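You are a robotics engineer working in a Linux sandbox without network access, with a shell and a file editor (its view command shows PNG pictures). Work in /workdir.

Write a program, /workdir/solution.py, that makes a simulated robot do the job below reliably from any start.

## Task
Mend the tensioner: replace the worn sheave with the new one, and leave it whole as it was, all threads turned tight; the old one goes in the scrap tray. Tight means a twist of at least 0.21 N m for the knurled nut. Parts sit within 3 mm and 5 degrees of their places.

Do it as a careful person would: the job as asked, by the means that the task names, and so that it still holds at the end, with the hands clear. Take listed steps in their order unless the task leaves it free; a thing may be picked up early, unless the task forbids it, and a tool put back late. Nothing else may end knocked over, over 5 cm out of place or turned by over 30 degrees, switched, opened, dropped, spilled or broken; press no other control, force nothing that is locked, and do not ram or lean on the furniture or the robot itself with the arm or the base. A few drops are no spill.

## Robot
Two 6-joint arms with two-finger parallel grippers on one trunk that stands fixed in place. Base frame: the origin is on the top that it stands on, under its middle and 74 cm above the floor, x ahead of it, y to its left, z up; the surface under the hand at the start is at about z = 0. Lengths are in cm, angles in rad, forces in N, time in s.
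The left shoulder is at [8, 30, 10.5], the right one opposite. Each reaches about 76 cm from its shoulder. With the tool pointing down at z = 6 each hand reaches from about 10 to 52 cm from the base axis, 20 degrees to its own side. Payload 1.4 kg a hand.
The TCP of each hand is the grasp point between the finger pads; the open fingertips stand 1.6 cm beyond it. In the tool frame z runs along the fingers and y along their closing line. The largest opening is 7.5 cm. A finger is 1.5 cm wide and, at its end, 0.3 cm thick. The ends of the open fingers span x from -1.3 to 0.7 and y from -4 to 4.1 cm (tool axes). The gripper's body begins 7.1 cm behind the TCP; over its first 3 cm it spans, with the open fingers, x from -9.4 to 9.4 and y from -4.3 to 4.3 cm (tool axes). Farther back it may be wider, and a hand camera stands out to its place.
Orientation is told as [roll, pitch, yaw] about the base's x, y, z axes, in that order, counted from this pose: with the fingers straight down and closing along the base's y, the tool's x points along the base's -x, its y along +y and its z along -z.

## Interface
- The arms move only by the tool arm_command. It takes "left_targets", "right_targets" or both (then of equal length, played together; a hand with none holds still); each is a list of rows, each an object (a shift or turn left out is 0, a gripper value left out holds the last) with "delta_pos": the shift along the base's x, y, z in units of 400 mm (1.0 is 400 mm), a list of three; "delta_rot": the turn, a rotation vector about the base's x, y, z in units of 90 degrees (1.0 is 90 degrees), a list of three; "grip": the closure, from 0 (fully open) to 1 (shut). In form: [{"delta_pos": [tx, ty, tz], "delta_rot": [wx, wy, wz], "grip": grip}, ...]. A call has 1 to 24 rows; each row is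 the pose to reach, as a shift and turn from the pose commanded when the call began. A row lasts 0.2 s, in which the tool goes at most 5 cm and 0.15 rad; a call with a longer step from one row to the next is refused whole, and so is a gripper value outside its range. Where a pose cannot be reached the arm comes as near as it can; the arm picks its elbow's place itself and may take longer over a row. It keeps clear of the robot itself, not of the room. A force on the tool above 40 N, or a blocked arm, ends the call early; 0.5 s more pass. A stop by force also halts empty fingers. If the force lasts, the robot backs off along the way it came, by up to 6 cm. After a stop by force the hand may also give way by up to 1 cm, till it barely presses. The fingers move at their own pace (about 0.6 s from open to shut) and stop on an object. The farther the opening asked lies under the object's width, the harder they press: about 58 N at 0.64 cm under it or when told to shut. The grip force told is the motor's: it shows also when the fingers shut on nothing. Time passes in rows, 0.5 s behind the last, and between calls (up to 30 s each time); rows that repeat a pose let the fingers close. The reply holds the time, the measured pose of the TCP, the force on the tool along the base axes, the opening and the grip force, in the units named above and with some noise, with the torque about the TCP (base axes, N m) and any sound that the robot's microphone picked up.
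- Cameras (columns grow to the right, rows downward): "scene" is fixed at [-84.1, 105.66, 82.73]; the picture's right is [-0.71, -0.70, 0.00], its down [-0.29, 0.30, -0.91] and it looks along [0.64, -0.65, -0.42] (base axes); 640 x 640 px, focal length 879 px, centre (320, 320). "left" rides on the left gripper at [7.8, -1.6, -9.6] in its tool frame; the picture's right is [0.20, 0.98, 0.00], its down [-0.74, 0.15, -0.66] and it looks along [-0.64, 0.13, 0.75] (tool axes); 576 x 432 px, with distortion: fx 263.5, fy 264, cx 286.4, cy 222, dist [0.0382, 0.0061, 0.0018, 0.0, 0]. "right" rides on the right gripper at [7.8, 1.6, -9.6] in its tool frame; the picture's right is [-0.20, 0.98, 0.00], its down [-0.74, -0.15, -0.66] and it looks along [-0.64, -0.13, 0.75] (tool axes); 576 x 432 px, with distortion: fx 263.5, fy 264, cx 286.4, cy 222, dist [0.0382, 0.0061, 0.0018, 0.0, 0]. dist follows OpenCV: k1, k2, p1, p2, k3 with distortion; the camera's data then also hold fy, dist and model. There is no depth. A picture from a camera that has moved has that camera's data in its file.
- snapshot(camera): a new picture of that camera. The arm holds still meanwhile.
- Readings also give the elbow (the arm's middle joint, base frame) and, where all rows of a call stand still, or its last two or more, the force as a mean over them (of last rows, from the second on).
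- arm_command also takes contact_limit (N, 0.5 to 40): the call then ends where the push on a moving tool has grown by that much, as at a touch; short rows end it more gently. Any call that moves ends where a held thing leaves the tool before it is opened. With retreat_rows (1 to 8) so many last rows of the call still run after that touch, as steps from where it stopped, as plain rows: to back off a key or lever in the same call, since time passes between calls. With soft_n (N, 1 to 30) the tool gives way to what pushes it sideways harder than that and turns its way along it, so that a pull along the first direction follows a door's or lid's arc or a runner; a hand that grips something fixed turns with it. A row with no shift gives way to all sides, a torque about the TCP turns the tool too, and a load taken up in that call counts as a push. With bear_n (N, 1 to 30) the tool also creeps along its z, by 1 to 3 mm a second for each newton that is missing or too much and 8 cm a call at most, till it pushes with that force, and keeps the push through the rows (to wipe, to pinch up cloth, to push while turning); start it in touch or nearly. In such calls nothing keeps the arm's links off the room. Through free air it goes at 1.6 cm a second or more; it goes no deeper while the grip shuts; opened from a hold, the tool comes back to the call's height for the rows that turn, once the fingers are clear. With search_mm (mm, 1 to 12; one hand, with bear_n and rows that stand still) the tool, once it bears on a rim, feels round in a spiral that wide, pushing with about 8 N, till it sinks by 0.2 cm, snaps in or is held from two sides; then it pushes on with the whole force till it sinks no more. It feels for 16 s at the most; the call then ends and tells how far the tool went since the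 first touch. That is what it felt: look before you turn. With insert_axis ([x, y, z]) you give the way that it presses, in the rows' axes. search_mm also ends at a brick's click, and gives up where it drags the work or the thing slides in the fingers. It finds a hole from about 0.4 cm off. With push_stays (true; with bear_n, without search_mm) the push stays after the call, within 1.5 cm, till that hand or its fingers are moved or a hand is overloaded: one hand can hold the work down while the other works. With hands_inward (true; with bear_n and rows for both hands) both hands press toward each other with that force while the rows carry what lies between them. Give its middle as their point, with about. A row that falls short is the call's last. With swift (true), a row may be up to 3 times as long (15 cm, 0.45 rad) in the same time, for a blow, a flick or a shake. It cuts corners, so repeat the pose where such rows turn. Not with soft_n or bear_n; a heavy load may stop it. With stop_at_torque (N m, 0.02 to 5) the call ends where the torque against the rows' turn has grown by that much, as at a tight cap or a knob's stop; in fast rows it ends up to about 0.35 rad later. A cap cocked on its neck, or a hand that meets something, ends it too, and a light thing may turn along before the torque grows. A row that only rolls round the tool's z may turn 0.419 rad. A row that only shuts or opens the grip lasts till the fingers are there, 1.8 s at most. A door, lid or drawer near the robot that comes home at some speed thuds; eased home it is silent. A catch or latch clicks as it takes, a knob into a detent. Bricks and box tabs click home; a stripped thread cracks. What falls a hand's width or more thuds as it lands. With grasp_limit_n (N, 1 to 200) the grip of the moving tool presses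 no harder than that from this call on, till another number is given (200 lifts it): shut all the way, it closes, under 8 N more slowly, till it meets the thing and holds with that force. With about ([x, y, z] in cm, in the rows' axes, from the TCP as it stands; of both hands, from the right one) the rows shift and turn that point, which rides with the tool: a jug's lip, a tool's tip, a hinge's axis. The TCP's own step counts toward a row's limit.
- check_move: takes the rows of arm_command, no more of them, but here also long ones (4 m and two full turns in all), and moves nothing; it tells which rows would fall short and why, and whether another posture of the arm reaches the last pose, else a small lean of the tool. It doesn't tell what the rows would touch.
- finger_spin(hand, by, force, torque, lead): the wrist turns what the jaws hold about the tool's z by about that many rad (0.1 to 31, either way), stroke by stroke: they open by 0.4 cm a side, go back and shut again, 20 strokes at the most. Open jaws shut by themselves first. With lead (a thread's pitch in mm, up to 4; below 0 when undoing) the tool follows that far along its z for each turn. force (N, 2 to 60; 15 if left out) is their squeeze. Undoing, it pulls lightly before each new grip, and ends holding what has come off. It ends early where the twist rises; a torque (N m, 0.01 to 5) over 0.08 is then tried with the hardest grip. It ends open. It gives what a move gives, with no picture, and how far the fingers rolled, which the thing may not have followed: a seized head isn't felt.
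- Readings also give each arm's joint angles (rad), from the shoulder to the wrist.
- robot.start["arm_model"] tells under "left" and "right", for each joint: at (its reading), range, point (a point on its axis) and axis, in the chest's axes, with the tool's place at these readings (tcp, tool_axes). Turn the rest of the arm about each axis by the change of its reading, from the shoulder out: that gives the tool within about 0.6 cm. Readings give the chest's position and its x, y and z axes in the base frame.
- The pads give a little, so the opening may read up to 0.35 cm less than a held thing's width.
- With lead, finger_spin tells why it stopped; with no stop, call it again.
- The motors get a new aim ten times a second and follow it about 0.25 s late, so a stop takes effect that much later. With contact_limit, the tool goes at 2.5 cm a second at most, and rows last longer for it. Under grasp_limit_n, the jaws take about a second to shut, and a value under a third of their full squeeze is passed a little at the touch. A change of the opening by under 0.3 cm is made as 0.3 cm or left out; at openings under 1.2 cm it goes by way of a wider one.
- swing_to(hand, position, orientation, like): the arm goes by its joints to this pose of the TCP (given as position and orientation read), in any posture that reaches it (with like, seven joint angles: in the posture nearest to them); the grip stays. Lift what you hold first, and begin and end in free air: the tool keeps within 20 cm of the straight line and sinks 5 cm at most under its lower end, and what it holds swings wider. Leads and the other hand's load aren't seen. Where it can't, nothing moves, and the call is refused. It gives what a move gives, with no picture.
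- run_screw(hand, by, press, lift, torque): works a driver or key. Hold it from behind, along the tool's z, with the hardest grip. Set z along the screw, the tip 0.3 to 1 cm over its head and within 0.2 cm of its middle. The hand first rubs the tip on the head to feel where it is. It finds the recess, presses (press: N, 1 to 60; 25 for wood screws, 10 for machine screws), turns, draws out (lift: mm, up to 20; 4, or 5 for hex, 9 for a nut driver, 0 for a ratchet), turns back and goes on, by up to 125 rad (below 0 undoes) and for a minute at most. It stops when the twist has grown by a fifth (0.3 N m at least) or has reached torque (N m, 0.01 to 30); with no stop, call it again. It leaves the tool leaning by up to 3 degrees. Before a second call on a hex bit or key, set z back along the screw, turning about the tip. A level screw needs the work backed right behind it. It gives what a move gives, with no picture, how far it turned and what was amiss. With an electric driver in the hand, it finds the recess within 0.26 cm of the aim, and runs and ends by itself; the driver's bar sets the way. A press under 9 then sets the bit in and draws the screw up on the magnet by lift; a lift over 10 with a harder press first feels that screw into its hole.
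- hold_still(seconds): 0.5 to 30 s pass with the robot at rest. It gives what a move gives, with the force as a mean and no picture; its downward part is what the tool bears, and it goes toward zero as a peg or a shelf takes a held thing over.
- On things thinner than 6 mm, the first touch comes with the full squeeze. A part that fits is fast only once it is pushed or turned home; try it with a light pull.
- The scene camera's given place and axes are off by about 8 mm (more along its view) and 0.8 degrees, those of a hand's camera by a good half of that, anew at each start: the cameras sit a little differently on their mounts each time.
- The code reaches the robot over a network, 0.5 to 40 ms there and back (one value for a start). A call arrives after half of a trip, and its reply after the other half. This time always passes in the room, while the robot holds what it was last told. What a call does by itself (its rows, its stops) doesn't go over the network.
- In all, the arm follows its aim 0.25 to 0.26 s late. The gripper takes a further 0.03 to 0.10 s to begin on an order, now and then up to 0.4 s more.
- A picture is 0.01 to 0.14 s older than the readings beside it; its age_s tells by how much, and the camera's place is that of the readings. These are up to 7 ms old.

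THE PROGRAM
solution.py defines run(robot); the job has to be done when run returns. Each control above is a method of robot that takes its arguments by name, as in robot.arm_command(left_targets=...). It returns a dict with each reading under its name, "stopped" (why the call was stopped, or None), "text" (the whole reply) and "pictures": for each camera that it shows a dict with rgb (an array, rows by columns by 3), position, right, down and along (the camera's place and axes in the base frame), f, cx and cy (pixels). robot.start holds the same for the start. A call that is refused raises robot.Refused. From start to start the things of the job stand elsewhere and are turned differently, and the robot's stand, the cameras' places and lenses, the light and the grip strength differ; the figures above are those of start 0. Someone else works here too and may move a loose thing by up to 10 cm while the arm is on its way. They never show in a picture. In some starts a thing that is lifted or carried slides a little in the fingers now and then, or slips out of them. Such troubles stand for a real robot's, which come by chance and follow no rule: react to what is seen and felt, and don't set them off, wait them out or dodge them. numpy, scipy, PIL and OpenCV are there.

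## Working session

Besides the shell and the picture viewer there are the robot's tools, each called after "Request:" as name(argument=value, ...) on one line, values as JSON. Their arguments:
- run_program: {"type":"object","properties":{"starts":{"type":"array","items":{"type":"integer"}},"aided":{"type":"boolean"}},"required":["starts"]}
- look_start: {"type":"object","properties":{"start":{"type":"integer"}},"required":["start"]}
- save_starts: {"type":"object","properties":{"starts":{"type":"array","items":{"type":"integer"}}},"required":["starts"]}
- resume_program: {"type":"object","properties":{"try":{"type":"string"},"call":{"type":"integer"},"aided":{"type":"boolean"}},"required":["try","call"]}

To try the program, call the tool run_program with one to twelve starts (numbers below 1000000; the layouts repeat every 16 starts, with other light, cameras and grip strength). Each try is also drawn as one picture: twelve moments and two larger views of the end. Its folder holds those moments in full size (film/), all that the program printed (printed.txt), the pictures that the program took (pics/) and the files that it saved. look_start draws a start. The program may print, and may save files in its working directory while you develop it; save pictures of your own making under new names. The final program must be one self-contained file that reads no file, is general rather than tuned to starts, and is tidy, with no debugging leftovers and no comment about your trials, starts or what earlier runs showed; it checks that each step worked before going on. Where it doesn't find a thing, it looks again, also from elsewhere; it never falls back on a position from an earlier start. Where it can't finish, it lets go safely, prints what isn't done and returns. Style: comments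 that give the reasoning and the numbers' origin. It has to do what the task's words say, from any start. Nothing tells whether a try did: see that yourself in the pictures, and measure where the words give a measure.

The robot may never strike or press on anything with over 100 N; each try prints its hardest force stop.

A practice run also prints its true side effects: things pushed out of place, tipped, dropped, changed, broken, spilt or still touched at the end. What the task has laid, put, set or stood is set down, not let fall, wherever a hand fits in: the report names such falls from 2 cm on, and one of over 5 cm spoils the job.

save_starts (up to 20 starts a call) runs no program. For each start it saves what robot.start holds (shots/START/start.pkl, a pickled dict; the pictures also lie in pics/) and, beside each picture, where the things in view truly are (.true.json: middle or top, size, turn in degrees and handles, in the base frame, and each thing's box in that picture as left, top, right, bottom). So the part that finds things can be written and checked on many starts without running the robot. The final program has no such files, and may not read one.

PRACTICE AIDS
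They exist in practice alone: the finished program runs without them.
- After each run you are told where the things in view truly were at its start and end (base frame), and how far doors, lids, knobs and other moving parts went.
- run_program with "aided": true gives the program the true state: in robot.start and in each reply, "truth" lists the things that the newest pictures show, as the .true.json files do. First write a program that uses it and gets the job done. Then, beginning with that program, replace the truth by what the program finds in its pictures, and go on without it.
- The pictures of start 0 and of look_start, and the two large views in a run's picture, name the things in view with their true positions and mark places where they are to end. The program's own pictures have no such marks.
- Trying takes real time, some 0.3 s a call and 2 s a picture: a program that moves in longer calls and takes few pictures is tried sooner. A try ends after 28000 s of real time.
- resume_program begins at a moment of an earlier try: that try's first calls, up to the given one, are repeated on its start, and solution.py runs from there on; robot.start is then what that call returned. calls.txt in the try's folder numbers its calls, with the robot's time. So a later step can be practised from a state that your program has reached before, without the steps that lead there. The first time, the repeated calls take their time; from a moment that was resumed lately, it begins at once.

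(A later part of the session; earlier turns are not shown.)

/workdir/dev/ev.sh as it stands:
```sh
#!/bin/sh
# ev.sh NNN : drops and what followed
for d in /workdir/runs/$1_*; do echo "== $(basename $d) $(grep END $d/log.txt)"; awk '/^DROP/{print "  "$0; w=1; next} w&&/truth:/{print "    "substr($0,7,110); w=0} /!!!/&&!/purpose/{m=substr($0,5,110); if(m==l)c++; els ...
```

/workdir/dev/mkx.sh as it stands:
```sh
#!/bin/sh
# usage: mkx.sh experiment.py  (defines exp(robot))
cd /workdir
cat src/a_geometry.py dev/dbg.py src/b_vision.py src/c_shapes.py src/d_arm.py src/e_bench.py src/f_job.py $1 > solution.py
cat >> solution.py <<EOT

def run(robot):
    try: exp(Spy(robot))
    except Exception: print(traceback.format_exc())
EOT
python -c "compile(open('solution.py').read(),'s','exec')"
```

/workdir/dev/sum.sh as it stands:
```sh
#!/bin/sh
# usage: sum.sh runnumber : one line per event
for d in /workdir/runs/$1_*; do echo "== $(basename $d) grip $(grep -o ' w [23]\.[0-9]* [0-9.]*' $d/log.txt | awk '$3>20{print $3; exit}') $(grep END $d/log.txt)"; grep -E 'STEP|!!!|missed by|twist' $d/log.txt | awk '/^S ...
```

Request:
run_program(starts=[1606,3210,30051,30102,30085,2409,99991], aided=true)

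```text
start 1606: the program ran to its end; ended at 1015 s after 754 calls; force stops 0; side effects: none; picture: runs/040_start1606/film.png
truly, at the start (base frame, cm): sheave middle [30.5, -4.5, 3.0], turned -90.0 degrees; sheave middle [30.5, -15.5, 3.0], turned -90.0 degrees; sheave middle [30.5, -4.5, 6.3], turned -90.0 degrees; shaft spacer middle [30.5, -4.5, 8.0], turned -90.0 degrees; sheave middle [17.6, 12.3, 1.2], turned 13.0 degrees; tie bar middle [30.5, -10.0, 9.0], turned -90.0 degrees; knurled nut middle [30.5, -4.5, 10.2], turned -90.0 degrees; knurled nut middle [30.5, -15.5, 10.2], turned -90.0 degrees; worn sheave middle [30.5, -15.5, 6.3], turned -90.0 degrees; scrap top [23.8, -36.6, 0.4], turned -70.0 degrees; scrap tray middle [23.8, -36.6, 1.6], turned -70.0 degrees; tensioner leaflet middle [52.8, -9.0, 13.3], turned -86.0 degrees; sheave grease tin middle [68.0, 35.0, 3.8], turned -131.0 degrees; repair clipboard middle [63.0, -58.0, 0.6], turned -99.0 degrees
truly, at the end (base frame, cm): sheave middle [30.5, -4.5, 3.0], turned -90.0 degrees; sheave middle [30.5, -15.5, 3.0], turned -90.0 degrees; sheave middle [30.5, -4.5, 6.3], turned -90.0 degrees; shaft spacer middle [30.5, -4.5, 8.0], turned -90.0 degrees; sheave middle [30.5, -15.5, 6.3], turned -34.0 degrees; tie bar middle [30.5, -10.0, 9.0], turned -90.0 degrees; knurled nut middle [30.5, -4.5, 10.2], turned 169.0 degrees; knurled nut middle [30.5, -15.5, 10.2], turned -29.0 degrees; worn sheave middle [23.8, -36.7, 1.6], turned -138.0 degrees; scrap top [23.8, -36.6, 0.4], turned -70.0 degrees; scrap tray middle [23.8, -36.6, 1.6], turned -70.0 degrees; tensioner leaflet middle [52.8, -9.0, 13.3], turned -86.0 degrees
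Trying again: the right arm stopped: stopped in row 4 (right hand): the held thing left the tool; the commanded pose is now the measured one.

start 3210: the program ran to its end; ended at 1019 s after 743 calls; force stops 0; side effects: none; picture: runs/040_start3210/film.png
truly, at the start (base frame, cm): sheave middle [30.5, 5.5, 3.0], turned -90.0 degrees; sheave middle [30.5, -5.5, 3.0], turned -90.0 degrees; sheave middle [30.5, 5.5, 6.3], turned -90.0 degrees; shaft spacer middle [30.5, 5.5, 8.0], turned -90.0 degrees; sheave middle [34.1, 23.8, 1.2], turned -172.0 degrees; tie bar middle [30.5, 0.0, 9.0], turned -90.0 degrees; knurled nut middle [30.5, 5.5, 10.2], turned -90.0 degrees; knurled nut middle [30.5, -5.5, 10.2], turned -90.0 degrees; worn sheave middle [30.5, -5.5, 6.3], turned -90.0 degrees; scrap top [28.1, -22.9, 0.4], turned -77.0 degrees; scrap tray middle [28.1, -22.9, 1.6], turned -77.0 degrees; tensioner leaflet middle [56.3, -9.9, 13.3], turned -74.0 degrees; repair clipboard middle [63.0, -48.0, 0.6], turned -99.0 degrees; sheave grease tin middle [68.0, 45.0, 3.8], turned -131.0 degrees
truly, at the end (base frame, cm): sheave middle [30.5, 5.5, 3.0], turned -90.0 degrees; sheave middle [30.5, -5.5, 3.0], turned -90.0 degrees; sheave middle [30.5, 5.5, 6.3], turned -90.0 degrees; shaft spacer middle [30.5, 5.5, 8.0], turned -90.0 degrees; sheave middle [30.5, -5.5, 6.3], turned 147.0 degrees; shaft spacer middle [30.5, -5.5, 8.0], turned -90.0 degrees; tie bar middle [30.5, -0.1, 9.0], turned -90.0 degrees; knurled nut middle [30.5, 5.5, 10.2], turned 171.0 degrees; knurled nut middle [30.5, -5.5, 10.2], turned 170.0 degrees; worn sheave middle [28.1, -22.9, 1.6], turned -118.0 degrees; scrap top [28.1, -22.9, 0.4], turned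 -77.0 degrees; scrap tray middle [28.1, -22.9, 1.6], turned -77.0 degrees; tensioner leaflet middle [56.3, -9.9, 13.3], turned -74.0 degrees; repair clipboard middle [63.0, -48.0, 0.6], turned -99.0 degrees; sheave grease tin middle [68.0, 45.0, 3.8], turned -131.0 degrees
Trying again: the right arm stopped: stopped in row 7 (right hand): the held thing left the tool; the commanded pose is now the measured one.

start 30051: the program ran to its end; ended at 985 s after 758 calls; force stops 0; side effects: none; picture: runs/040_start30051/film.png
truly, at the start (base frame, cm): sheave middle [25.5, -4.5, 3.0], turned -90.0 degrees; sheave middle [25.5, -15.5, 3.0], turned -90.0 degrees; sheave middle [25.5, -4.5, 6.3], turned -90.0 degrees; shaft spacer middle [25.5, -4.5, 8.0], turned -90.0 degrees; sheave middle [14.2, 18.3, 1.2], turned -4.0 degrees; shaft spacer middle [25.5, -15.5, 8.0], turned -90.0 degrees; tie bar middle [25.5, -10.0, 9.0], turned -90.0 degrees; knurled nut middle [25.5, -4.5, 10.2], turned -90.0 degrees; knurled nut middle [25.5, -15.5, 10.2], turned -90.0 degrees; worn sheave middle [25.5, -15.5, 6.3], turned -90.0 degrees; scrap top [37.9, -32.0, 0.4], turned -93.0 degrees; scrap tray middle [37.9, -32.0, 1.6], turned -93.0 degrees; sheave grease tin middle [63.0, 35.0, 3.8], turned -131.0 degrees; tensioner leaflet middle [59.6, -7.3, 13.3], turned -90.0 degrees; repair clipboard middle [58.0, -58.0, 0.6], turned -99.0 degrees
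truly, at the end (base frame, cm): sheave middle [25.5, -4.5, 3.0], turned -90.0 degrees; sheave middle [25.5, -15.5, 3.0], turned -90.0 degrees; shaft spacer middle [25.5, -15.5, 4.7], turned -90.0 degrees; sheave middle [25.5, -4.5, 6.3], turned -90.0 degrees; shaft spacer middle [25.5, -4.5, 8.0], turned -90.0 degrees; sheave middle [25.5, -15.5, 6.3], turned -48.0 degrees; shaft spacer middle [25.5, -15.5, 8.0], turned -89.0 degrees; tie bar middle [25.4, -9.9, 9.0], turned -90.0 degrees; knurled nut middle [25.5, -4.5, 10.2], turned 178.0 degrees; knurled nut middle [25.5, -15.5, 10.2], turned 158.0 degrees; worn sheave middle [38.2, -32.1, 1.6], turned -127.0 degrees; scrap top [37.9, -32.0, 0.4], turned -93.0 degrees; scrap tray middle [37.9, -32.0, 1.6], turned -93.0 degrees; sheave grease tin middle [63.0, 35.0, 3.8], turned -131.0 degrees; repair clipboard middle [58.0, -58.0, 0.6], turned -99.0 degrees

start 30102: the program ran to its end; ended at 963 s after 749 calls; force stops 0; side effects: none; picture: runs/040_start30102/film.png
truly, at the start (base frame, cm): sheave middle [30.5, -4.5, 3.0], turned -90.0 degrees; sheave middle [30.5, -15.5, 3.0], turned -90.0 degrees; sheave middle [30.5, -4.5, 6.3], turned -90.0 degrees; shaft spacer middle [30.5, -4.5, 8.0], turned -90.0 degrees; sheave middle [17.6, 12.3, 1.2], turned 13.0 degrees; shaft spacer middle [30.5, -15.5, 8.0], turned -90.0 degrees; tie bar middle [30.5, -10.0, 9.0], turned -90.0 degrees; knurled nut middle [30.5, -4.5, 10.2], turned -90.0 degrees; knurled nut middle [30.5, -15.5, 10.2], turned -90.0 degrees; worn sheave middle [30.5, -15.5, 6.3], turned -90.0 degrees; scrap top [23.8, -36.6, 0.4], turned -70.0 degrees; scrap tray middle [23.8, -36.6, 1.6], turned -70.0 degrees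; tensioner leaflet middle [52.8, -9.0, 13.3], turned -86.0 degrees; sheave grease tin middle [68.0, 35.0, 3.8], turned -131.0 degrees; repair clipboard middle [63.0, -58.0, 0.6], turned -99.0 degrees
truly, at the end (base frame, cm): sheave middle [30.5, -4.5, 3.0], turned -90.0 degrees; sheave middle [30.5, -15.5, 3.0], turned -90.0 degrees; sheave middle [30.5, -4.5, 6.3], turned -90.0 degrees; shaft spacer middle [30.5, -4.5, 8.0], turned -90.0 degrees; sheave middle [30.5, -15.5, 6.3], turned -34.0 degrees; shaft spacer middle [30.5, -15.5, 8.0], turned -89.0 degrees; tie bar middle [30.5, -10.1, 9.0], turned -90.0 degrees; knurled nut middle [30.5, -4.5, 10.2], turned 170.0 degrees; knurled nut middle [30.5, -15.5, 10.2], turned -31.0 degrees; worn sheave middle [23.7, -36.7, 1.6], turned -141.0 degrees; scrap top [23.8, -36.6, 0.4], turned -70.0 degrees; scrap tray middle [23.8, -36.6, 1.6], turned -70.0 degrees; tensioner leaflet middle [52.8, -9.0, 13.3], turned -86.0 degrees

start 30085: the program ran to its end; ended at 990 s after 718 calls; force stops 0; side effects: none; picture: runs/040_start30085/film.png
truly, at the start (base frame, cm): sheave middle [30.5, 10.5, 3.0], turned -90.0 degrees; sheave middle [30.5, -0.5, 3.0], turned -90.0 degrees; sheave middle [30.5, 10.5, 6.3], turned -90.0 degrees; sheave middle [25.7, 25.6, 1.2], turned 142.0 degrees; tie bar middle [30.5, 5.0, 9.0], turned -90.0 degrees; knurled nut middle [30.5, 10.5, 10.2], turned -90.0 degrees; knurled nut middle [30.5, -0.5, 10.2], turned -90.0 degrees; worn sheave middle [30.5, -0.5, 6.3], turned -90.0 degrees; scrap tray middle [23.2, -23.8, 1.6], turned -76.0 degrees; tensioner leaflet middle [54.4, 2.7, 13.3], turned -108.0 degrees; repair clipboard middle [63.0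, -43.0, 0.6], turned -99.0 degrees; sheave grease tin middle [68.0, 50.0, 3.8], turned -131.0 degrees
truly, at the end (base frame, cm): sheave middle [30.5, 10.5, 3.0], turned -90.0 degrees; sheave middle [30.5, -0.5, 3.0], turned -90.0 degrees; sheave middle [30.5, 10.5, 6.3], turned -91.0 degrees; shaft spacer middle [30.5, 10.5, 8.0], turned -91.0 degrees; sheave middle [30.5, -0.5, 6.3], turned 169.0 degrees; shaft spacer middle [30.5, -0.5, 8.0], turned -90.0 degrees; tie bar middle [30.5, 5.0, 9.0], turned -90.0 degrees; knurled nut middle [30.5, 10.5, 10.2], turned 172.0 degrees; knurled nut middle [30.5, -0.5, 10.2], turned -84.0 degrees; worn sheave middle [23.8, -23.5, 1.6], turned -96.0 degrees; scrap top [23.2, -23.8, 0.4], turned -76.0 degrees; scrap tray middle [23.2, -23.8, 1.6], turned -76.0 degrees; sheave grease tin middle [68.0, 50.0, 3.8], turned -131.0 degrees; repair clipboard middle [63.0, -43.0, 0.6], turned -99.0 degrees
Trying again: the tensioner does not look as expected.
Trying again: the right nut is not where it was.

start 2409: the program ran to its end; ended at 979 s after 717 calls; force stops 0; side effects: none; picture: runs/040_start2409/film.png
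truly, at the start (base frame, cm): sheave middle [30.5, 5.5, 3.0], turned -90.0 degrees; sheave middle [30.5, -5.5, 3.0], turned -90.0 degrees; sheave middle [30.5, 5.5, 6.3], turned -90.0 degrees; shaft spacer middle [30.5, 5.5, 8.0], turned -90.0 degrees; sheave middle [27.8, 22.6, 1.2], turned -116.0 degrees; shaft spacer middle [30.5, -5.5, 8.0], turned -90.0 degrees; tie bar middle [30.5, 0.0, 9.0], turned -90.0 degrees; knurled nut middle [30.5, 5.5, 10.2], turned -90.0 degrees; knurled nut middle [30.5, -5.5, 10.2], turned -90.0 degrees; worn sheave middle [30.5, -5.5, 6.3], turned -90.0 degrees; scrap top [20.1, -23.0, 0.4], turned -84.0 degrees; tensioner leaflet middle [52.3, 9.9, 13.3], turned -89.0 degrees; scrap tray middle [20.1, -23.0, 1.6], turned -84.0 degrees; repair clipboard middle [63.0, -48.0, 0.6], turned -99.0 degrees; sheave grease tin middle [68.0, 45.0, 3.8], turned -131.0 degrees
truly, at the end (base frame, cm): sheave middle [30.5, 5.5, 3.0], turned -90.0 degrees; sheave middle [30.5, -5.5, 3.0], turned -90.0 degrees; sheave middle [30.5, 5.5, 6.3], turned -90.0 degrees; shaft spacer middle [30.5, 5.5, 8.0], turned -90.0 degrees; sheave middle [30.5, -5.5, 6.3], turned -157.0 degrees; shaft spacer middle [30.5, -5.5, 8.0], turned -90.0 degrees; tie bar middle [30.5, 0.1, 9.0], turned -90.0 degrees; knurled nut middle [30.5, 5.5, 10.2], turned 175.0 degrees; knurled nut middle [30.5, -5.5, 10.2], turned 171.0 degrees; worn sheave middle [19.9, -22.9, 1.6], turned -47.0 degrees; scrap top [20.1, -23.0, 0.4], turned -84.0 degrees; scrap tray middle [20.1, -23.0, 1.6], turned -84.0 degrees; tensioner leaflet middle [52.3, 9.9, 13.3], turned -89.0 degrees; repair clipboard middle [63.0, -48.0, 0.6], turned -99.0 degrees

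start 99991: the program ran to its end; ended at 964 s after 710 calls; force stops 0; side effects: none; picture: runs/040_start99991/film.png
truly, at the start (base frame, cm): sheave middle [30.5, 15.5, 3.0], turned -90.0 degrees; sheave middle [30.5, 4.5, 3.0], turned -90.0 degrees; sheave middle [30.5, 15.5, 6.3], turned -90.0 degrees; shaft spacer middle [30.5, 15.5, 8.0], turned -90.0 degrees; sheave middle [28.9, 33.1, 1.2], turned 111.0 degrees; shaft spacer middle [30.5, 4.5, 8.0], turned -90.0 degrees; tie bar middle [30.5, 10.0, 9.0], turned -90.0 degrees; knurled nut middle [30.5, 15.5, 10.2], turned -90.0 degrees; knurled nut middle [30.5, 4.5, 10.2], turned -90.0 degrees; worn sheave middle [30.5, 4.5, 6.3], turned -90.0 degrees; scrap top [27.6, -11.7, 0.4], turned -102.0 degrees; tensioner leaflet middle [53.6, 21.3, 13.3], turned -100.0 degrees; scrap tray middle [27.6, -11.7, 1.6], turned -102.0 degrees; repair clipboard middle [63.0, -38.0, 0.6], turned -99.0 degrees; sheave grease tin middle [68.0, 55.0, 3.8], turned -131.0 degrees
truly, at the end (base frame, cm): sheave middle [30.5, 15.5, 3.0], turned -90.0 degrees; sheave middle [30.5, 4.5, 3.0], turned -90.0 degrees; sheave middle [30.5, 15.5, 6.3], turned -90.0 degrees; shaft spacer middle [30.5, 15.5, 8.0], turned -90.0 degrees; sheave middle [30.5, 4.5, 6.3], turned 58.0 degrees; shaft spacer middle [30.5, 4.5, 8.0], turned -90.0 degrees; tie bar middle [30.5, 9.9, 9.0], turned -90.0 degrees; knurled nut middle [30.5, 15.5, 10.2], turned -42.0 degrees; knurled nut middle [30.5, 4.5, 10.2], turned 171.0 degrees; worn sheave middle [27.7, -11.7, 1.6], turned -106.0 degrees; scrap top [27.6, -11.7, 0.4], turned -102.0 degrees; scrap tray middle [27.6, -11.7, 1.6], turned -102.0 degrees; tensioner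 leaflet middle [53.6, 21.3, 13.3], turned -100.0 degrees; repair clipboard middle [63.0, -38.0, 0.6], turned -99.0 degrees
```

```bash
cd /workdir; for d in runs/040_*; do echo "== $d"; grep -E "^(CHECK|END|!!!)" $d/log.txt | cut -c1-260; done; sh dev/sum.sh 040 | grep twists
```

```text
== runs/040_start1606
!!! Trying again: the right arm stopped: stopped in row 4 (right hand): the held thing left the tool; the commanded pose is now the measured one.
END job done
CHECK left nut free [ 0.05 -0.02  0.02  0.01] 0.38@174.0 0.45@174.0 0.63@172.0 0.66@171.0 0.75@169.0
CHECK right nut free [0.04 0.01 0.04 0.02] 0.24@-25.0 0.44@-25.0 0.54@-26.0 0.58@-28.0 0.84@-29.0
== runs/040_start2409
END job done
CHECK left nut free [ 0.03 -0.04  0.05  0.01] 0.28@-178.0 0.51@-179.0 0.58@-180.0 0.63@178.0 0.67@177.0 0.74@175.0
CHECK right nut free [0.08 0.04 0.01 0.03] 0.25@180.0 0.41@179.0 0.48@178.0 0.55@176.0 0.59@174.0 0.62@173.0 0.70@171.0
== runs/040_start30051
END job done
CHECK left nut free [0.02 0.   0.03 0.03] 0.31@-176.0 0.49@-176.0 0.54@-178.0 0.60@-179.0 0.67@179.0 0.75@178.0
CHECK right nut free [0.04 0.02 0.05 0.05] 0.23@167.0 0.35@166.0 0.45@165.0 0.50@163.0 0.55@161.0 0.59@160.0 0.68@158.0
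== runs/040_start30085
!!! Trying again: the tensioner does not look as expected.
!!! Trying again: the right nut is not where it was.
END job done
CHECK left nut free [0.04 0.02 0.06 0.05] 0.22@-179.0 0.45@-179.0 0.48@179.0 0.49@177.0 0.59@175.0 0.59@174.0 0.70@172.0
CHECK right nut free [0.02 0.04 0.06 0.  ] 0.23@-78.0 0.54@-79.0 0.49@-80.0 0.57@-82.0 0.57@-83.0 0.68@-84.0
== runs/040_start30102
END job done
CHECK left nut free [ 0.02 -0.02  0.01  0.04] 0.24@174.0 0.50@173.0 0.57@172.0 0.78@170.0
CHECK right nut free [ 0.01  0.12 -0.01  0.06] 0.18@-22.0 0.37@-23.0 0.44@-25.0 0.51@-26.0 0.57@-28.0 0.64@-30.0 0.72@-31.0
== runs/040_start3210
!!! Trying again: the right arm stopped: stopped in row 7 (right hand): the held thing left the tool; the commanded pose is now the measured one.
END job done
CHECK left nut free [-0.01  0.02  0.03  0.01] 0.29@178.0 0.52@177.0 0.59@176.0 0.63@174.0 0.66@173.0 0.74@171.0
CHECK right nut free [ 0.04 -0.03  0.02  0.02] 0.29@-179.0 0.39@180.0 0.46@178.0 0.55@176.0 0.58@175.0 0.64@173.0 0.67@171.0 0.74@170.0
== runs/040_start99991
END job done
CHECK left nut free [0.   0.02 0.01 0.11] 0.26@-33.0 0.44@-34.0 0.53@-35.0 0.55@-37.0 0.60@-39.0 0.64@-40.0 0.74@-42.0
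CHECK right nut free [0.06 0.08 0.04 0.03] 0.24@176.0 0.40@176.0 0.50@174.0 0.62@173.0 0.70@171.0
  twists 0.1 0.28 0.37 0.36 0.45 0.5 0.19 0.23 0.28 0.36 0.47 0.52 f=0.07
  twists 0.17 0.23 0.32 0.41 0.45 0.52 0.19 0.3 0.34 0.4 0.6 f=0.08
  twists 0.2 0.19 0.34 0.43 0.43 0.54 0.17 0.2 0.31 0.48 0.43 f=0.05
  twists 0.22 0.29 0.38 0.52 0.04 0.1 0.18 0.25 0.3 0.33 0.42 0.49 f=0.06
  twists 0.15 0.26 0.34 0.34 0.42 0.51 0.16 0.25 0.32 0.36 0.51 f=0.05
  twists 0.19 0.28 0.37 0.45 0.47 0.18 0.29 0.51 0.38 f=0.04
  twists 0.26 0.27 0.34 0.42 0.48 0.27 0.27 0.35 0.38 0.47 f=0.04
```

```bash
cd /workdir && grep -n -B14 -A8 "does not look as expected" runs/040_start30085/log.txt | cut -c1-260
```

```text
398-   [317] t=446.8 r pos [ 25.85 -25.36   3.7 ] spin 29 lag [ 0.   -0.02  0.01] [-0.  0. -0.] F [-0.5  0.4 -1.2] w 5.2 0.0   
399-   [318] t=448.9 r pos [ 25.81 -25.49   8.17] spin 29 lag [-0.04 -0.12 -0.04] [-0.1  0.2  0. ] F [-0.5  0.3 -1. ] w 5.2 0.0   
400-      truth: worn sheave [23.8, -23.5, 1.6] y-96.0 t0
401-  look 81 [319] r pos [ 25.82 -25.46   8.13] surprise [ 0.04  0.01 -0.03] [ 0.1  0.3 -0.1] sd 0.05 108/113 | new sheave 5/8 [24.03 24.06  0.  ] | scrap tray 129/136 [ 25.49 -25.39  -0.  ] yaw -71.5 | right nut 22/24 [19.97 -1.88 -0.  ] | worn sheave 142/14
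402-STEP new sheave on the tensioner call 318 real 295 cpu 18
403-   [320] t=450.6 r pos [ 25.69 -25.47  13.87] spin 30 lag [-0.13 -0.    0.08] [ 0.1 -0.1  0.1] F [-1.7 -0.6 -1.8] w 5.2 0.0   
404-   [321] t=454.0 r pos [ 25.87 -39.4   14.94] spin 0 lag [-0.02  0.02 -0.04] [ 0.2 -0.3  0.2] F [-1.   1.5 -1.5] w 5.2 0.1   
405-   [322] t=456.3 l pos [23.95 24.03 13.8 ] spin 61 lag [0.04 0.08 0.1 ] [-0.1  0.4  0.5] F [-1.3 -1.9 -2.5] w 5.23 0.1   
406-   [323] t=457.8 l pos [23.88 24.06  9.22] spin 61 lag [0.06 0.11 0.15] [ 0.1 -0.1  0.3] F [ 4.7 -1.8  2.9] w 5.23 0.0   
407-  look 82 [324] l pos [23.85 24.1   9.3 ] surprise [ 0.05 -0.04  0.05] [-0.1 -0.1 -0.1] sd 0.06 79/81 | tie bar 65/65 [29.94 32.12 -0.  ] yaw 154.3 | new sheave 134/134 [24.09 24.16  0.  ]
408-   [325] t=459.9 l pos [23.76 23.98  5.31] spin 61 lag [-0.11  0.1   0.22] [ 0.  -0.2  0.2] F [0.3 0.8 0.4] w 5.23 0.1   
409-  look 83 [326] l pos [23.75 24.06  5.29] surprise [ 0.    0.06 -0.04] [-0.1 -0.   0.2] sd 0.04 69/87 | tie bar 55/55 [29.95 32.11 -0.  ] yaw 154.2 | new sheave 152/152 [24.1  24.17  0.  ]
410-   [327] t=461.6 l pos [23.86 23.95  3.06] spin 61 lag [-0.14  0.02  0.28] [ 0.  -0.2  0.1] F [-0.4  0.3  2.2] w 5.23 0.1   
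411-  look 84 [328] l pos [23.77 23.93  3.1 ] surprise [-0.09  0.03 -0.02] [-0.3  0.1  0.6] sd 0.04 45/86 | tie bar 51/51 [29.87 31.95 -0.  ] yaw 154.2 | new sheave 160/160 [24.   24.12  0.  ]
412:!!! Trying again: the tensioner does not look as expected.
413-   [329] t=464.3 l pos [23.84 23.89 13.77] spin 61 lag [-0.01  0.    0.  ] [0.  0.1 0.2] F [-0.2  0.3 -1.3] w 5.23 0.1   
414-   [330] t=469.5 l pos [24.23 24.5  13.85] spin -61 lag [0.16 0.06 0.1 ] [-0.1 -0.3  0.5] F [ 1.7  0.5 -0.5] w 5.23 0.1   
415-   [331] t=471.0 l pos [23.93 24.55  9.21] spin -61 lag [-0.11  0.13  0.15] [-0.  -0.2  0. ] F [-0.4  1.4  0.9] w 5.23 0.1   
416-  look 85 [332] l pos [24.01 24.58  9.31] surprise [ 0.06 -0.01  0.08] [ 0.1 -0.   0.4] sd 0.08 120/131 | tie bar 74/75 [29.94 32.08 -0.  ] yaw 154.6 | new sheave 133/133 [24.07 24.06  0.  ] | left nut 32/33 [18.04 10.26 -0.  ]
417-   [333] t=473.3 l pos [23.99 24.22  5.28] spin -60 lag [-0.15  0.07  0.18] [-0.1 -0.3 -0.1] F [1.5 1.4 3.3] w 5.23 0.1   
418-  look 86 [334] l pos [24.   24.22  5.27] surprise [-0.02 -0.06 -0.03] [-0.   0.1 -0.1] sd 0.07 87/90 | tie bar 60/94 [29.89 31.99 -0.  ] yaw 154.6 | new sheave 152/152 [24.07 23.99  0.  ] | left nut 22/24 [18.06 10.25 -0.  ]
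419-  spot tie bar [31.  31.5  0. ] -> [29.89 31.99 -0.  ] yaw 155 tilt 0 60/94
420-  spot tie bar [28. 33.  0.] -> [27.73 33.   -0.  ] yaw 155 tilt 0 43/82
```

```bash
cd /workdir && ls runs/040_start30085/fit | grep -E "^08[3-4]" && python - <<'EOT'
import cv2,glob,numpy as np
fs=sorted(glob.glob('/workdir/runs/040_start30085/fit/08[34]_*'))
cv2.imwrite('/workdir/pics/m.png',np.hstack([cv2.imread(f) for f in fs]))
EOT
```

```text
083_l326.jpg
084_l328.jpg
```

View /workdir/pics/m.png

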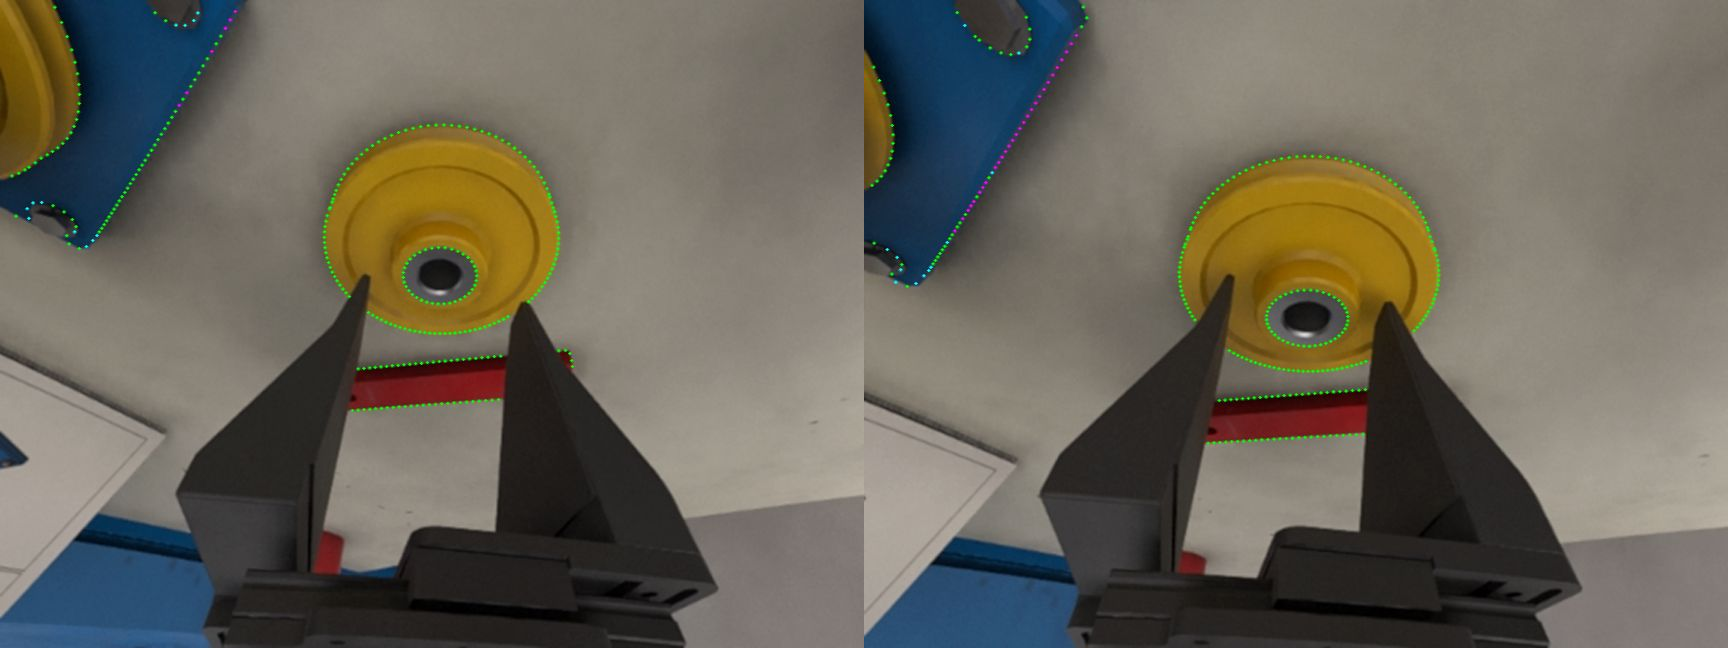

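```bash
cd /workdir && sh dev/mkx.sh dev/drops.py
```

```text
(no output)
```

Request:
run_program(starts=[40000,40006,40009,40012,40013,40014,40015,40018], aided=true)

```text
start 40000: the program ran to its end; ended at 2851 s after 1017 calls; force stops 0; side effects: none; picture: runs/041_start40000/film.png
truly, at the start (base frame, cm): sheave middle [25.5, 10.5, 3.0], turned -90.0 degrees; sheave middle [25.5, -0.5, 3.0], turned -90.0 degrees; sheave middle [25.5, 10.5, 6.3], turned -90.0 degrees; shaft spacer middle [25.5, 10.5, 8.0], turned -90.0 degrees; sheave middle [23.2, 32.9, 1.2], turned 83.0 degrees; shaft spacer middle [25.5, -0.5, 8.0], turned -90.0 degrees; tie bar middle [25.5, 5.0, 9.0], turned -90.0 degrees; knurled nut middle [25.5, 10.5, 10.2], turned -90.0 degrees; knurled nut middle [25.5, -0.5, 10.2], turned -90.0 degrees; worn sheave middle [25.5, -0.5, 6.3], turned -90.0 degrees; scrap top [21.2, -21.8, 0.4], turned -73.0 degrees; scrap tray middle [21.2, -21.8, 1.6], turned -73.0 degrees; repair clipboard middle [58.0, -43.0, 0.6], turned -99.0 degrees; tensioner leaflet middle [53.3, 1.0, 13.3], turned -78.0 degrees
truly, at the end (base frame, cm): sheave middle [25.5, 10.5, 3.0], turned -90.0 degrees; sheave middle [25.5, -0.5, 3.0], turned -90.0 degrees; sheave middle [25.5, 10.5, 6.3], turned -91.0 degrees; shaft spacer middle [25.5, 10.5, 8.0], turned -85.0 degrees; sheave middle [25.5, -0.5, 6.3], turned -46.0 degrees; shaft spacer middle [25.5, -0.5, 8.0], turned -92.0 degrees; tie bar middle [25.4, 5.0, 9.0], turned -90.0 degrees; knurled nut middle [50.3, 28.7, 0.7], turned 161.0 degrees; knurled nut middle [13.7, -8.1, 0.7], turned -131.0 degrees; worn sheave middle [21.2, -21.6, 1.6], turned -58.0 degrees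; scrap top [21.2, -21.8, 0.4], turned -73.0 degrees; scrap tray middle [21.2, -21.8, 1.6], turned -73.0 degrees; repair clipboard middle [58.0, -43.0, 0.6], turned -99.0 degrees
given up it did not work to put the left nut on the tensioner 4

start 40006: the program ran to its end; ended at 1316 s after 796 calls; force stops 0; side effects: none; picture: runs/041_start40006/film.png
truly, at the start (base frame, cm): sheave middle [30.5, -4.5, 3.0], turned -90.0 degrees; sheave middle [30.5, -15.5, 3.0], turned -90.0 degrees; sheave middle [30.5, -4.5, 6.3], turned -90.0 degrees; shaft spacer middle [30.5, -4.5, 8.0], turned -90.0 degrees; sheave middle [17.6, 12.3, 1.2], turned 13.0 degrees; shaft spacer middle [30.5, -15.5, 8.0], turned -90.0 degrees; tie bar middle [30.5, -10.0, 9.0], turned -90.0 degrees; knurled nut middle [30.5, -4.5, 10.2], turned -90.0 degrees; knurled nut middle [30.5, -15.5, 10.2], turned -90.0 degrees; worn sheave middle [30.5, -15.5, 6.3], turned -90.0 degrees; scrap top [23.8, -36.6, 0.4], turned -70.0 degrees; scrap tray middle [23.8, -36.6, 1.6], turned -70.0 degrees; tensioner leaflet middle [52.8, -9.0, 13.3], turned -86.0 degrees; sheave grease tin middle [68.0, 35.0, 3.8], turned -131.0 degrees; repair clipboard middle [63.0, -58.0, 0.6], turned -99.0 degrees
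truly, at the end (base frame, cm): sheave middle [30.5, -4.5, 3.0], turned -90.0 degrees; sheave middle [30.5, -15.5, 3.0], turned -90.0 degrees; sheave middle [30.5, -4.5, 6.3], turned -90.0 degrees; shaft spacer middle [30.5, -4.5, 8.0], turned -90.0 degrees; sheave middle [30.5, -15.5, 6.3], turned -34.0 degrees; shaft spacer middle [30.5, -15.5, 8.0], turned -130.0 degrees; tie bar middle [30.5, -10.0, 9.0], turned -90.0 degrees; knurled nut middle [30.5, -4.5, 10.2], turned -65.0 degrees; knurled nut middle [30.5, -15.5, 10.2], turned 157.0 degrees; worn sheave middle [23.9, -36.6, 1.6], turned -140.0 degrees; scrap top [23.8, -36.6, 0.4], turned -70.0 degrees; scrap tray middle [23.8, -36.6, 1.6], turned -70.0 degrees; tensioner leaflet middle [52.8, -9.0, 13.3], turned -86.0 degrees
done 3

start 40009: the program ran to its end; ended at 1067 s after 721 calls; force stops 0; side effects: none; picture: runs/041_start40009/film.png
truly, at the start (base frame, cm): sheave middle [30.5, 5.5, 3.0], turned -90.0 degrees; sheave middle [30.5, -5.5, 3.0], turned -90.0 degrees; sheave middle [30.5, 5.5, 6.3], turned -90.0 degrees; shaft spacer middle [30.5, 5.5, 8.0], turned -90.0 degrees; sheave middle [27.8, 22.6, 1.2], turned -116.0 degrees; shaft spacer middle [30.5, -5.5, 8.0], turned -90.0 degrees; tie bar middle [30.5, 0.0, 9.0], turned -90.0 degrees; knurled nut middle [30.5, 5.5, 10.2], turned -90.0 degrees; knurled nut middle [30.5, -5.5, 10.2], turned -90.0 degrees; worn sheave middle [30.5, -5.5, 6.3], turned -90.0 degrees; scrap top [20.1, -23.0, 0.4], turned -84.0 degrees; tensioner leaflet middle [52.3, 9.9, 13.3], turned -89.0 degrees; scrap tray middle [20.1, -23.0, 1.6], turned -84.0 degrees; repair clipboard middle [63.0, -48.0, 0.6], turned -99.0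 degrees; sheave grease tin middle [68.0, 45.0, 3.8], turned -131.0 degrees
truly, at the end (base frame, cm): sheave middle [30.5, 5.5, 3.0], turned -90.0 degrees; sheave middle [30.5, -5.5, 3.0], turned -90.0 degrees; sheave middle [30.5, 5.5, 6.3], turned -90.0 degrees; shaft spacer middle [30.5, 5.5, 8.0], turned -90.0 degrees; sheave middle [30.5, -5.5, 6.3], turned -148.0 degrees; shaft spacer middle [30.5, -5.5, 8.0], turned 69.0 degrees; tie bar middle [30.5, 0.0, 9.0], turned -90.0 degrees; knurled nut middle [30.5, 5.5, 10.2], turned -177.0 degrees; knurled nut middle [30.5, -5.5, 10.2], turned 171.0 degrees; worn sheave middle [20.1, -22.9, 1.6], turned -46.0 degrees; scrap top [20.1, -23.0, 0.4], turned -84.0 degrees; scrap tray middle [20.1, -23.0, 1.6], turned -84.0 degrees; tensioner leaflet middle [52.3, 9.9, 13.3], turned -89.0 degrees; repair clipboard middle [63.0, -48.0, 0.6], turned -99.0 degrees
done 2

start 40012: the program ran to its end; ended at 2473 s after 1035 calls; force stops 0; side effects: none; picture: runs/041_start40012/film.png
truly, at the start (base frame, cm): sheave middle [30.5, -4.5, 3.0], turned -90.0 degrees; sheave middle [30.5, -15.5, 3.0], turned -90.0 degrees; sheave middle [30.5, -4.5, 6.3], turned -90.0 degrees; shaft spacer middle [30.5, -4.5, 8.0], turned -90.0 degrees; sheave middle [30.3, 13.3, 1.2], turned -125.0 degrees; shaft spacer middle [30.5, -15.5, 8.0], turned -90.0 degrees; tie bar middle [30.5, -10.0, 9.0], turned -90.0 degrees; knurled nut middle [30.5, -4.5, 10.2], turned -90.0 degrees; knurled nut middle [30.5, -15.5, 10.2], turned -90.0 degrees; worn sheave middle [30.5, -15.5, 6.3], turned -90.0 degrees; scrap top [27.9, -33.2, 0.4], turned -114.0 degrees; scrap tray middle [27.9, -33.2, 1.6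], turned -114.0 degrees; sheave grease tin middle [68.0, 35.0, 3.8], turned -131.0 degrees; tensioner leaflet middle [52.9, -1.1, 13.3], turned -83.0 degrees; repair clipboard middle [63.0, -58.0, 0.6], turned -99.0 degrees
truly, at the end (base frame, cm): sheave middle [30.5, -4.5, 3.0], turned -90.0 degrees; sheave middle [30.5, -15.5, 3.0], turned -90.0 degrees; sheave middle [30.5, -4.5, 6.3], turned -84.0 degrees; shaft spacer middle [30.5, -4.5, 8.0], turned -84.0 degrees; sheave middle [30.5, -15.5, 6.3], turned 175.0 degrees; shaft spacer middle [30.5, -15.5, 8.0], turned -86.0 degrees; tie bar middle [30.4, -10.1, 9.0], turned -90.0 degrees; knurled nut middle [30.5, -4.5, 10.2], turned -156.0 degrees; knurled nut middle [14.0, -8.2, 0.7], turned -45.0 degrees; worn sheave middle [28.0, -33.1, 1.6], turned -126.0 degrees; scrap top [27.9, -33.2, 0.4], turned -114.0 degrees; scrap tray middle [27.9, -33.2, 1.6], turned -114.0 degrees
given up it did not work to put the right nut on the tensioner 3

start 40013: the program ran to its end; ended at 1236 s after 785 calls; force stops 0; side effects: none; picture: runs/041_start40013/film.png
truly, at the start (base frame, cm): sheave middle [30.5, 15.5, 3.0], turned -90.0 degrees; sheave middle [30.5, 4.5, 3.0], turned -90.0 degrees; sheave middle [30.5, 15.5, 6.3], turned -90.0 degrees; shaft spacer middle [30.5, 15.5, 8.0], turned -90.0 degrees; sheave middle [25.9, 34.1, 1.2], turned 127.0 degrees; shaft spacer middle [30.5, 4.5, 8.0], turned -90.0 degrees; tie bar middle [30.5, 10.0, 9.0], turned -90.0 degrees; knurled nut middle [30.5, 15.5, 10.2], turned -90.0 degrees; knurled nut middle [30.5, 4.5, 10.2], turned -90.0 degrees; worn sheave middle [30.5, 4.5, 6.3], turned -90.0 degrees; scrap tray middle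 [36.6, -11.0, 1.6], turned -76.0 degrees; repair clipboard middle [63.0, -38.0, 0.6], turned -99.0 degrees; tensioner leaflet middle [59.8, 8.1, 13.3], turned -85.0 degrees; sheave grease tin middle [68.0, 55.0, 3.8], turned -131.0 degrees
truly, at the end (base frame, cm): sheave middle [30.5, 15.5, 3.0], turned -90.0 degrees; sheave middle [30.5, 4.5, 3.0], turned -90.0 degrees; sheave middle [30.5, 15.5, 6.3], turned -90.0 degrees; shaft spacer middle [30.5, 15.5, 8.0], turned -90.0 degrees; sheave middle [30.5, 4.5, 6.3], turned 70.0 degrees; shaft spacer middle [30.5, 4.5, 8.0], turned -130.0 degrees; tie bar middle [30.5, 9.9, 9.0], turned -90.0 degrees; knurled nut middle [30.5, 15.5, 10.2], turned -85.0 degrees; knurled nut middle [30.5, 4.5, 10.2], turned 81.0 degrees; worn sheave middle [36.6, -10.9, 1.6], turned -116.0 degrees; scrap top [36.6, -11.0, 0.4], turned -76.0 degrees; scrap tray middle [36.6, -11.0, 1.6], turned -76.0 degrees; repair clipboard middle [63.0, -38.0, 0.6], turned -99.0 degrees
done 4

start 40014: the program ran to its end; ended at 1627 s after 1002 calls; force stops 0; side effects: none; picture: runs/041_start40014/film.png
truly, at the start (base frame, cm): sheave middle [30.5, 15.5, 3.0], turned -90.0 degrees; sheave middle [30.5, 4.5, 3.0], turned -90.0 degrees; sheave middle [30.5, 15.5, 6.3], turned -90.0 degrees; shaft spacer middle [30.5, 15.5, 8.0], turned -90.0 degrees; sheave middle [21.3, 35.4, 1.2], turned -24.0 degrees; tie bar middle [30.5, 10.0, 9.0], turned -90.0 degrees; knurled nut middle [30.5, 15.5, 10.2], turned -90.0 degrees; knurled nut middle [30.5, 4.5, 10.2], turned -90.0 degrees; worn sheave middle [30.5, 4.5, 6.3], turned -90.0 degrees; scrap top [30.4, -18.9, 0.4], turned -84.0 degrees; scrap tray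 middle [30.4, -18.9, 1.6], turned -84.0 degrees; tensioner leaflet middle [56.0, 20.1, 13.3], turned -83.0 degrees; repair clipboard middle [63.0, -38.0, 0.6], turned -99.0 degrees
truly, at the end (base frame, cm): sheave middle [30.5, 15.5, 3.0], turned -90.0 degrees; sheave middle [30.5, 4.5, 3.0], turned -90.0 degrees; sheave middle [30.5, 15.5, 6.3], turned -90.0 degrees; shaft spacer middle [30.5, 15.5, 8.0], turned -90.0 degrees; sheave middle [30.5, 4.5, 6.3], turned -115.0 degrees; shaft spacer middle [30.5, 4.5, 8.0], turned 92.0 degrees; tie bar middle [30.4, 10.0, 9.0], turned -90.0 degrees; knurled nut middle [30.5, 15.5, 10.2], turned -80.0 degrees; knurled nut middle [30.5, 4.5, 10.2], turned -47.0 degrees; worn sheave middle [30.4, -18.8, 1.6], turned -121.0 degrees; scrap top [30.4, -18.9, 0.4], turned -84.0 degrees; scrap tray middle [30.4, -18.9, 1.6], turned -84.0 degrees; tensioner leaflet middle [56.2, 20.1, 13.3], turned -84.0 degrees; repair clipboard middle [63.0, -38.0, 0.6], turned -99.0 degrees
done 4

start 40015: the program ran to its end; ended at 508 s after 263 calls; force stops 0; side effects: none; picture: runs/041_start40015/film.png
truly, at the start (base frame, cm): sheave middle [30.5, 15.5, 3.0], turned -90.0 degrees; sheave middle [30.5, 4.5, 3.0], turned -90.0 degrees; sheave middle [30.5, 15.5, 6.3], turned -90.0 degrees; shaft spacer middle [30.5, 15.5, 8.0], turned -90.0 degrees; sheave middle [34.7, 33.9, 1.2], turned -110.0 degrees; shaft spacer middle [30.5, 4.5, 8.0], turned -90.0 degrees; tie bar middle [30.5, 10.0, 9.0], turned -90.0 degrees; knurled nut middle [30.5, 15.5, 10.2], turned -90.0 degrees; knurled nut middle [30.5, 4.5, 10.2], turned -90.0 degrees; worn sheave middle [30.5, 4.5, 6.3], turned -90.0 degrees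; scrap top [17.4, -11.1, 0.4], turned -79.0 degrees; repair clipboard middle [63.0, -38.0, 0.6], turned -99.0 degrees; scrap tray middle [17.4, -11.1, 1.6], turned -79.0 degrees; tensioner leaflet middle [60.7, 5.0, 13.3], turned -94.0 degrees; sheave grease tin middle [68.0, 55.0, 3.8], turned -131.0 degrees
truly, at the end (base frame, cm): sheave middle [30.5, 15.5, 3.0], turned -90.0 degrees; sheave middle [30.5, 4.5, 3.0], turned -90.0 degrees; sheave middle [30.5, 15.5, 6.3], turned -90.0 degrees; shaft spacer middle [30.5, 15.5, 8.0], turned -90.0 degrees; sheave middle [34.7, 33.9, 1.2], turned -110.0 degrees; shaft spacer middle [30.5, 4.5, 8.0], turned -90.0 degrees; tie bar middle [30.5, 10.0, 9.0], turned -90.0 degrees; knurled nut middle [18.0, 9.0, 0.7], turned -169.0 degrees; worn sheave middle [30.5, 4.5, 6.3], turned -90.0 degrees; scrap top [17.4, -11.1, 0.4], turned -79.0 degrees; scrap tray middle [17.4, -11.1, 1.6], turned -79.0 degrees; repair clipboard middle [63.0, -38.0, 0.6], turned -99.0 degrees
given up it did not work to put the left nut on the bench 1

start 40018: the program ran to its end; ended at 1752 s after 1075 calls; force stops 0; side effects: none; picture: runs/041_start40018/film.png
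truly, at the start (base frame, cm): sheave middle [30.5, 0.5, 3.0], turned -90.0 degrees; sheave middle [30.5, -10.5, 3.0], turned -90.0 degrees; sheave middle [30.5, 0.5, 6.3], turned -90.0 degrees; sheave middle [9.3, 12.9, 1.2], turned -123.0 degrees; tie bar middle [30.5, -5.0, 9.0], turned -90.0 degrees; knurled nut middle [30.5, 0.5, 10.2], turned -90.0 degrees; knurled nut middle [30.5, -10.5, 10.2], turned -90.0 degrees; worn sheave middle [30.5, -10.5, 6.3], turned -90.0 degrees; scrap top [22.5, -33.6, 0.4], turned -107.0 degrees; scrap tray middle [22.5, -33.6, 1.6], turned -107.0 degrees; sheave grease tin middle [68.0, 40.0, 3.8], turned -131.0 degrees; tensioner leaflet middle [63.3, 7.9, 13.3], turned -90.0 degrees; repair clipboard middle [63.0, -53.0, 0.6], turned -99.0 degrees
truly, at the end (base frame, cm): sheave middle [30.5, 0.5, 3.0], turned -90.0 degrees; sheave middle [30.5, -10.5, 3.0], turned -90.0 degrees; sheave middle [30.5, 0.5, 6.3], turned -90.0 degrees; sheave middle [30.5, -10.5, 6.3], turned 158.0 degrees; shaft spacer middle [30.5, -10.5, 8.0], turned -88.0 degrees; tie bar middle [30.5, -5.1, 9.0], turned -90.0 degrees; knurled nut middle [30.5, 0.5, 10.2], turned -99.0 degrees; knurled nut middle [30.5, -10.5, 10.2], turned -108.0 degrees; worn sheave middle [22.6, -33.5, 1.6], turned -80.0 degrees; scrap top [22.5, -33.6, 0.4], turned -107.0 degrees; scrap tray middle [22.5, -33.6, 1.6], turned -107.0 degrees; repair clipboard middle [63.0, -53.0, 0.6], turned -99.0 degrees
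done 3
```

```bash
cd /workdir && sh dev/ev.sh 041 | cut -c1-150 | awk '{print}' | head -150
```

```text
== 041_start40000 END real 3061 cpu 1503
  DROP tie bar [21.2   6.2  12.18] 5
    truth: tie bar [15.0, 6.3, 0.5] y-100.0 t0
    Trying again: the tie bar is not where it was.
    Trying again: the scrap tray is not where it was.
  DROP new sheave [24.1  23.74 11.88] 11
    truth: sheave [23.0, 23.3, 2.0] y49.0 t11; knurled nut [27.3, 22.2, 0.7] y-132.0 t0
  DROP tie bar [22.17  5.74 11.95] 10
    truth: sheave [25.5, 10.5, 6.3] y-90.0 t1; shaft spacer [25.5, 10.5, 8.0] y-85.0 t1; tie bar [21.4, 5.8, 7.0] 
  DROP left nut [27.47 18.74 12.44] 17
    truth: knurled nut [50.3, 28.7, 0.7] y161.0 t0
    Trying again: the left nut is nowhere to be seen.
      x15
    Given up it did not work to put the left nut on the tensioner
== 041_start40006 END real 1295 cpu 259
  DROP left nut [26.85 -4.16 12.07] 7
    truth: knurled nut [27.2, -3.0, 7.2] y-95.0 t0
  DROP right upper spacer [ 32.81 -20.45  11.98] 28
    truth: shaft spacer [32.5, -25.2, 0.5] y-156.0 t0
  DROP right nut [ 28.43 -15.18  12.04] 5
    truth: knurled nut [14.1, 8.9, 1.4] y-54.0 t90
           turned to 63.03336300007983
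== 041_start40009 END real 946 cpu 115
  DROP right upper spacer [30.73 -6.37 12.08] 0
    truth: shaft spacer [30.1, -9.7, 7.0] y97.0 t180
    Trying again: the new sheave is not where it was.
  DROP right nut [25.78 -6.3  12.17] 9
    truth: knurled nut [20.2, -8.1, 0.7] y-125.0 t0
== 041_start40012 END real 2712 cpu 1180
  DROP left nut [21.85 -2.94 11.94] 17
    truth: knurled nut [21.6, -1.7, 0.7] y-118.0 t0
  DROP tie bar [ 29.54 -16.09  12.98] 7
    truth: tie bar [22.0, -14.0, 0.5] y-88.0 t0
           drag [0. 4. 0.] [-9.3   0.68  2.51] [ 0.04  0.13 -0.99] 53.28592846235878
           drag [-0. -4.  0.] [ 8.79 -0.28  2.63] [ 0.03  0.14 -0.99] 18.76770177020826
           drag [0. 4. 0.] [-9.29  0.48  2.58] [-0.03  0.14 -0.99] 83.41882818161008
           drag [-0. -4.  0.] [8.6  0.42 2.62] [ 0.24  0.25 -0.94] -11.590542746603784
           drag [-0. -4.  0.] [8.75 0.1  2.55] [ 0.05  0.13 -0.99] 16.597467984045444
           drag [0. 4. 0.] [-8.55  0.22  2.64] [ 0.2  -0.28 -0.94] -65.90741767778519
           drag [-2.   -3.46  0.  ] [-0.24  0.08  2.54] [ 0.05  0.13 -0.99] 30.33526175656664
           drag [-0. -4.  0.] [9.19 0.59 2.53] [ 0.11 -0.08 -0.99] -89.9695546982944
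  DROP right nut [ 26.54 -13.75  12.23] 14
    truth: knurled nut [11.2, -14.8, 0.7] y74.0 t180
    Trying again: the right nut is not where it was.
           drag [4. 0. 0.] [-0.83  4.38  1.48] [ 0.36  0.35 -0.87] 29.58664110327619
           drag [4.   0.04 0.  ] [ 3.11 -0.77  0.72] [ 0.11 -0.49 -0.87] -30.513558965509286
      x12
    Trying again: the right arm stopped: out of reach.
    Trying again: the hand does not get to its place.
      x2
    Given up it did not work to put the right nut on the tensioner
== 041_start40013 END real 1124 cpu 215
  DROP right nut [29.35  6.17 12.2 ] 26
    truth: knurled nut [23.8, 22.4, 1.0] y134.0 t21
  DROP right upper spacer [24.16  8.22 12.49] 19
    truth: shaft spacer [21.9, 10.3, 0.5] y-134.0 t0; knurled nut [19.4, 11.8, 0.7] y99.0 t0
  DROP tie bar [22.23  1.51 13.09] 10
    truth: tie bar [18.9, 0.6, 0.5] y-49.0 t0
  DROP left nut [31.34 16.74 12.41] 14
    truth: tie bar [30.5, 9.9, 9.0] y-90.0 t0; knurled nut [31.4, 24.5, 0.7] y-44.0 t0
== 041_start40014 END real 1545 cpu 344
    Trying again: the new sheave is not where it was.
  DROP right upper spacer [30.   36.42 12.44] 9
    truth: shaft spacer [30.3, 35.3, 0.5] y150.0 t180
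  DROP tie bar [23.7   2.49 11.52] 7
    truth: tie bar [21.0, 2.9, 0.5] y-90.0 t0
  DROP left nut [29.92 20.11 12.17] 20
    truth: knurled nut [33.4, 26.7, 1.4] y-30.0 t90
    Trying again: the hand does not get to its place.
           turned to 18.9290004847349
  DROP right nut [25.51  6.86 12.06] 2
    truth: knurled nut [12.6, -6.1, 0.7] y-40.0 t180
           turned to 97.81604426463846
           turned to 30.19325897602974
== 041_start40015 END real 579 cpu 128
  DROP left nut [30.41 18.65 11.99] 30
    truth: knurled nut [13.0, 25.9, 0.7] y78.0 t0
    Trying again: no hand can get at the left nut.
      x15
    Given up it did not work to put the left nut on the bench
== 041_start40018 END real 1707 cpu 423
  DROP right nut [ 29.18 -10.38  12.17] 13
    truth: knurled nut [14.2, 2.2, 0.7] y-175.0 t0
           drag [ 3.02  2.62 -0.  ] [ 0.89 -2.92  1.05] [ 0.13 -0.04 -0.99] 30.201116018207546
    Trying again: the right nut is not where it was.
  DROP left nut [29.72  1.18 11.9 ] 21
    truth: knurled nut [18.2, 20.6, 0.7] y-68.0 t180
           turned to 98.62485676018332
    Trying again: the hand does not get to its place.
           turned to 19.798898404749142
  DROP right nut [30.35 11.91 12.33] 22
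    truth: knurled nut [41.4, 19.0, 0.7] y65.0 t180
    Trying again: the fingers missed the right nut.
    Trying again: the right nut is not where it was.
           turned to 98.00000000000001
           turned to 8.437793787976394
```

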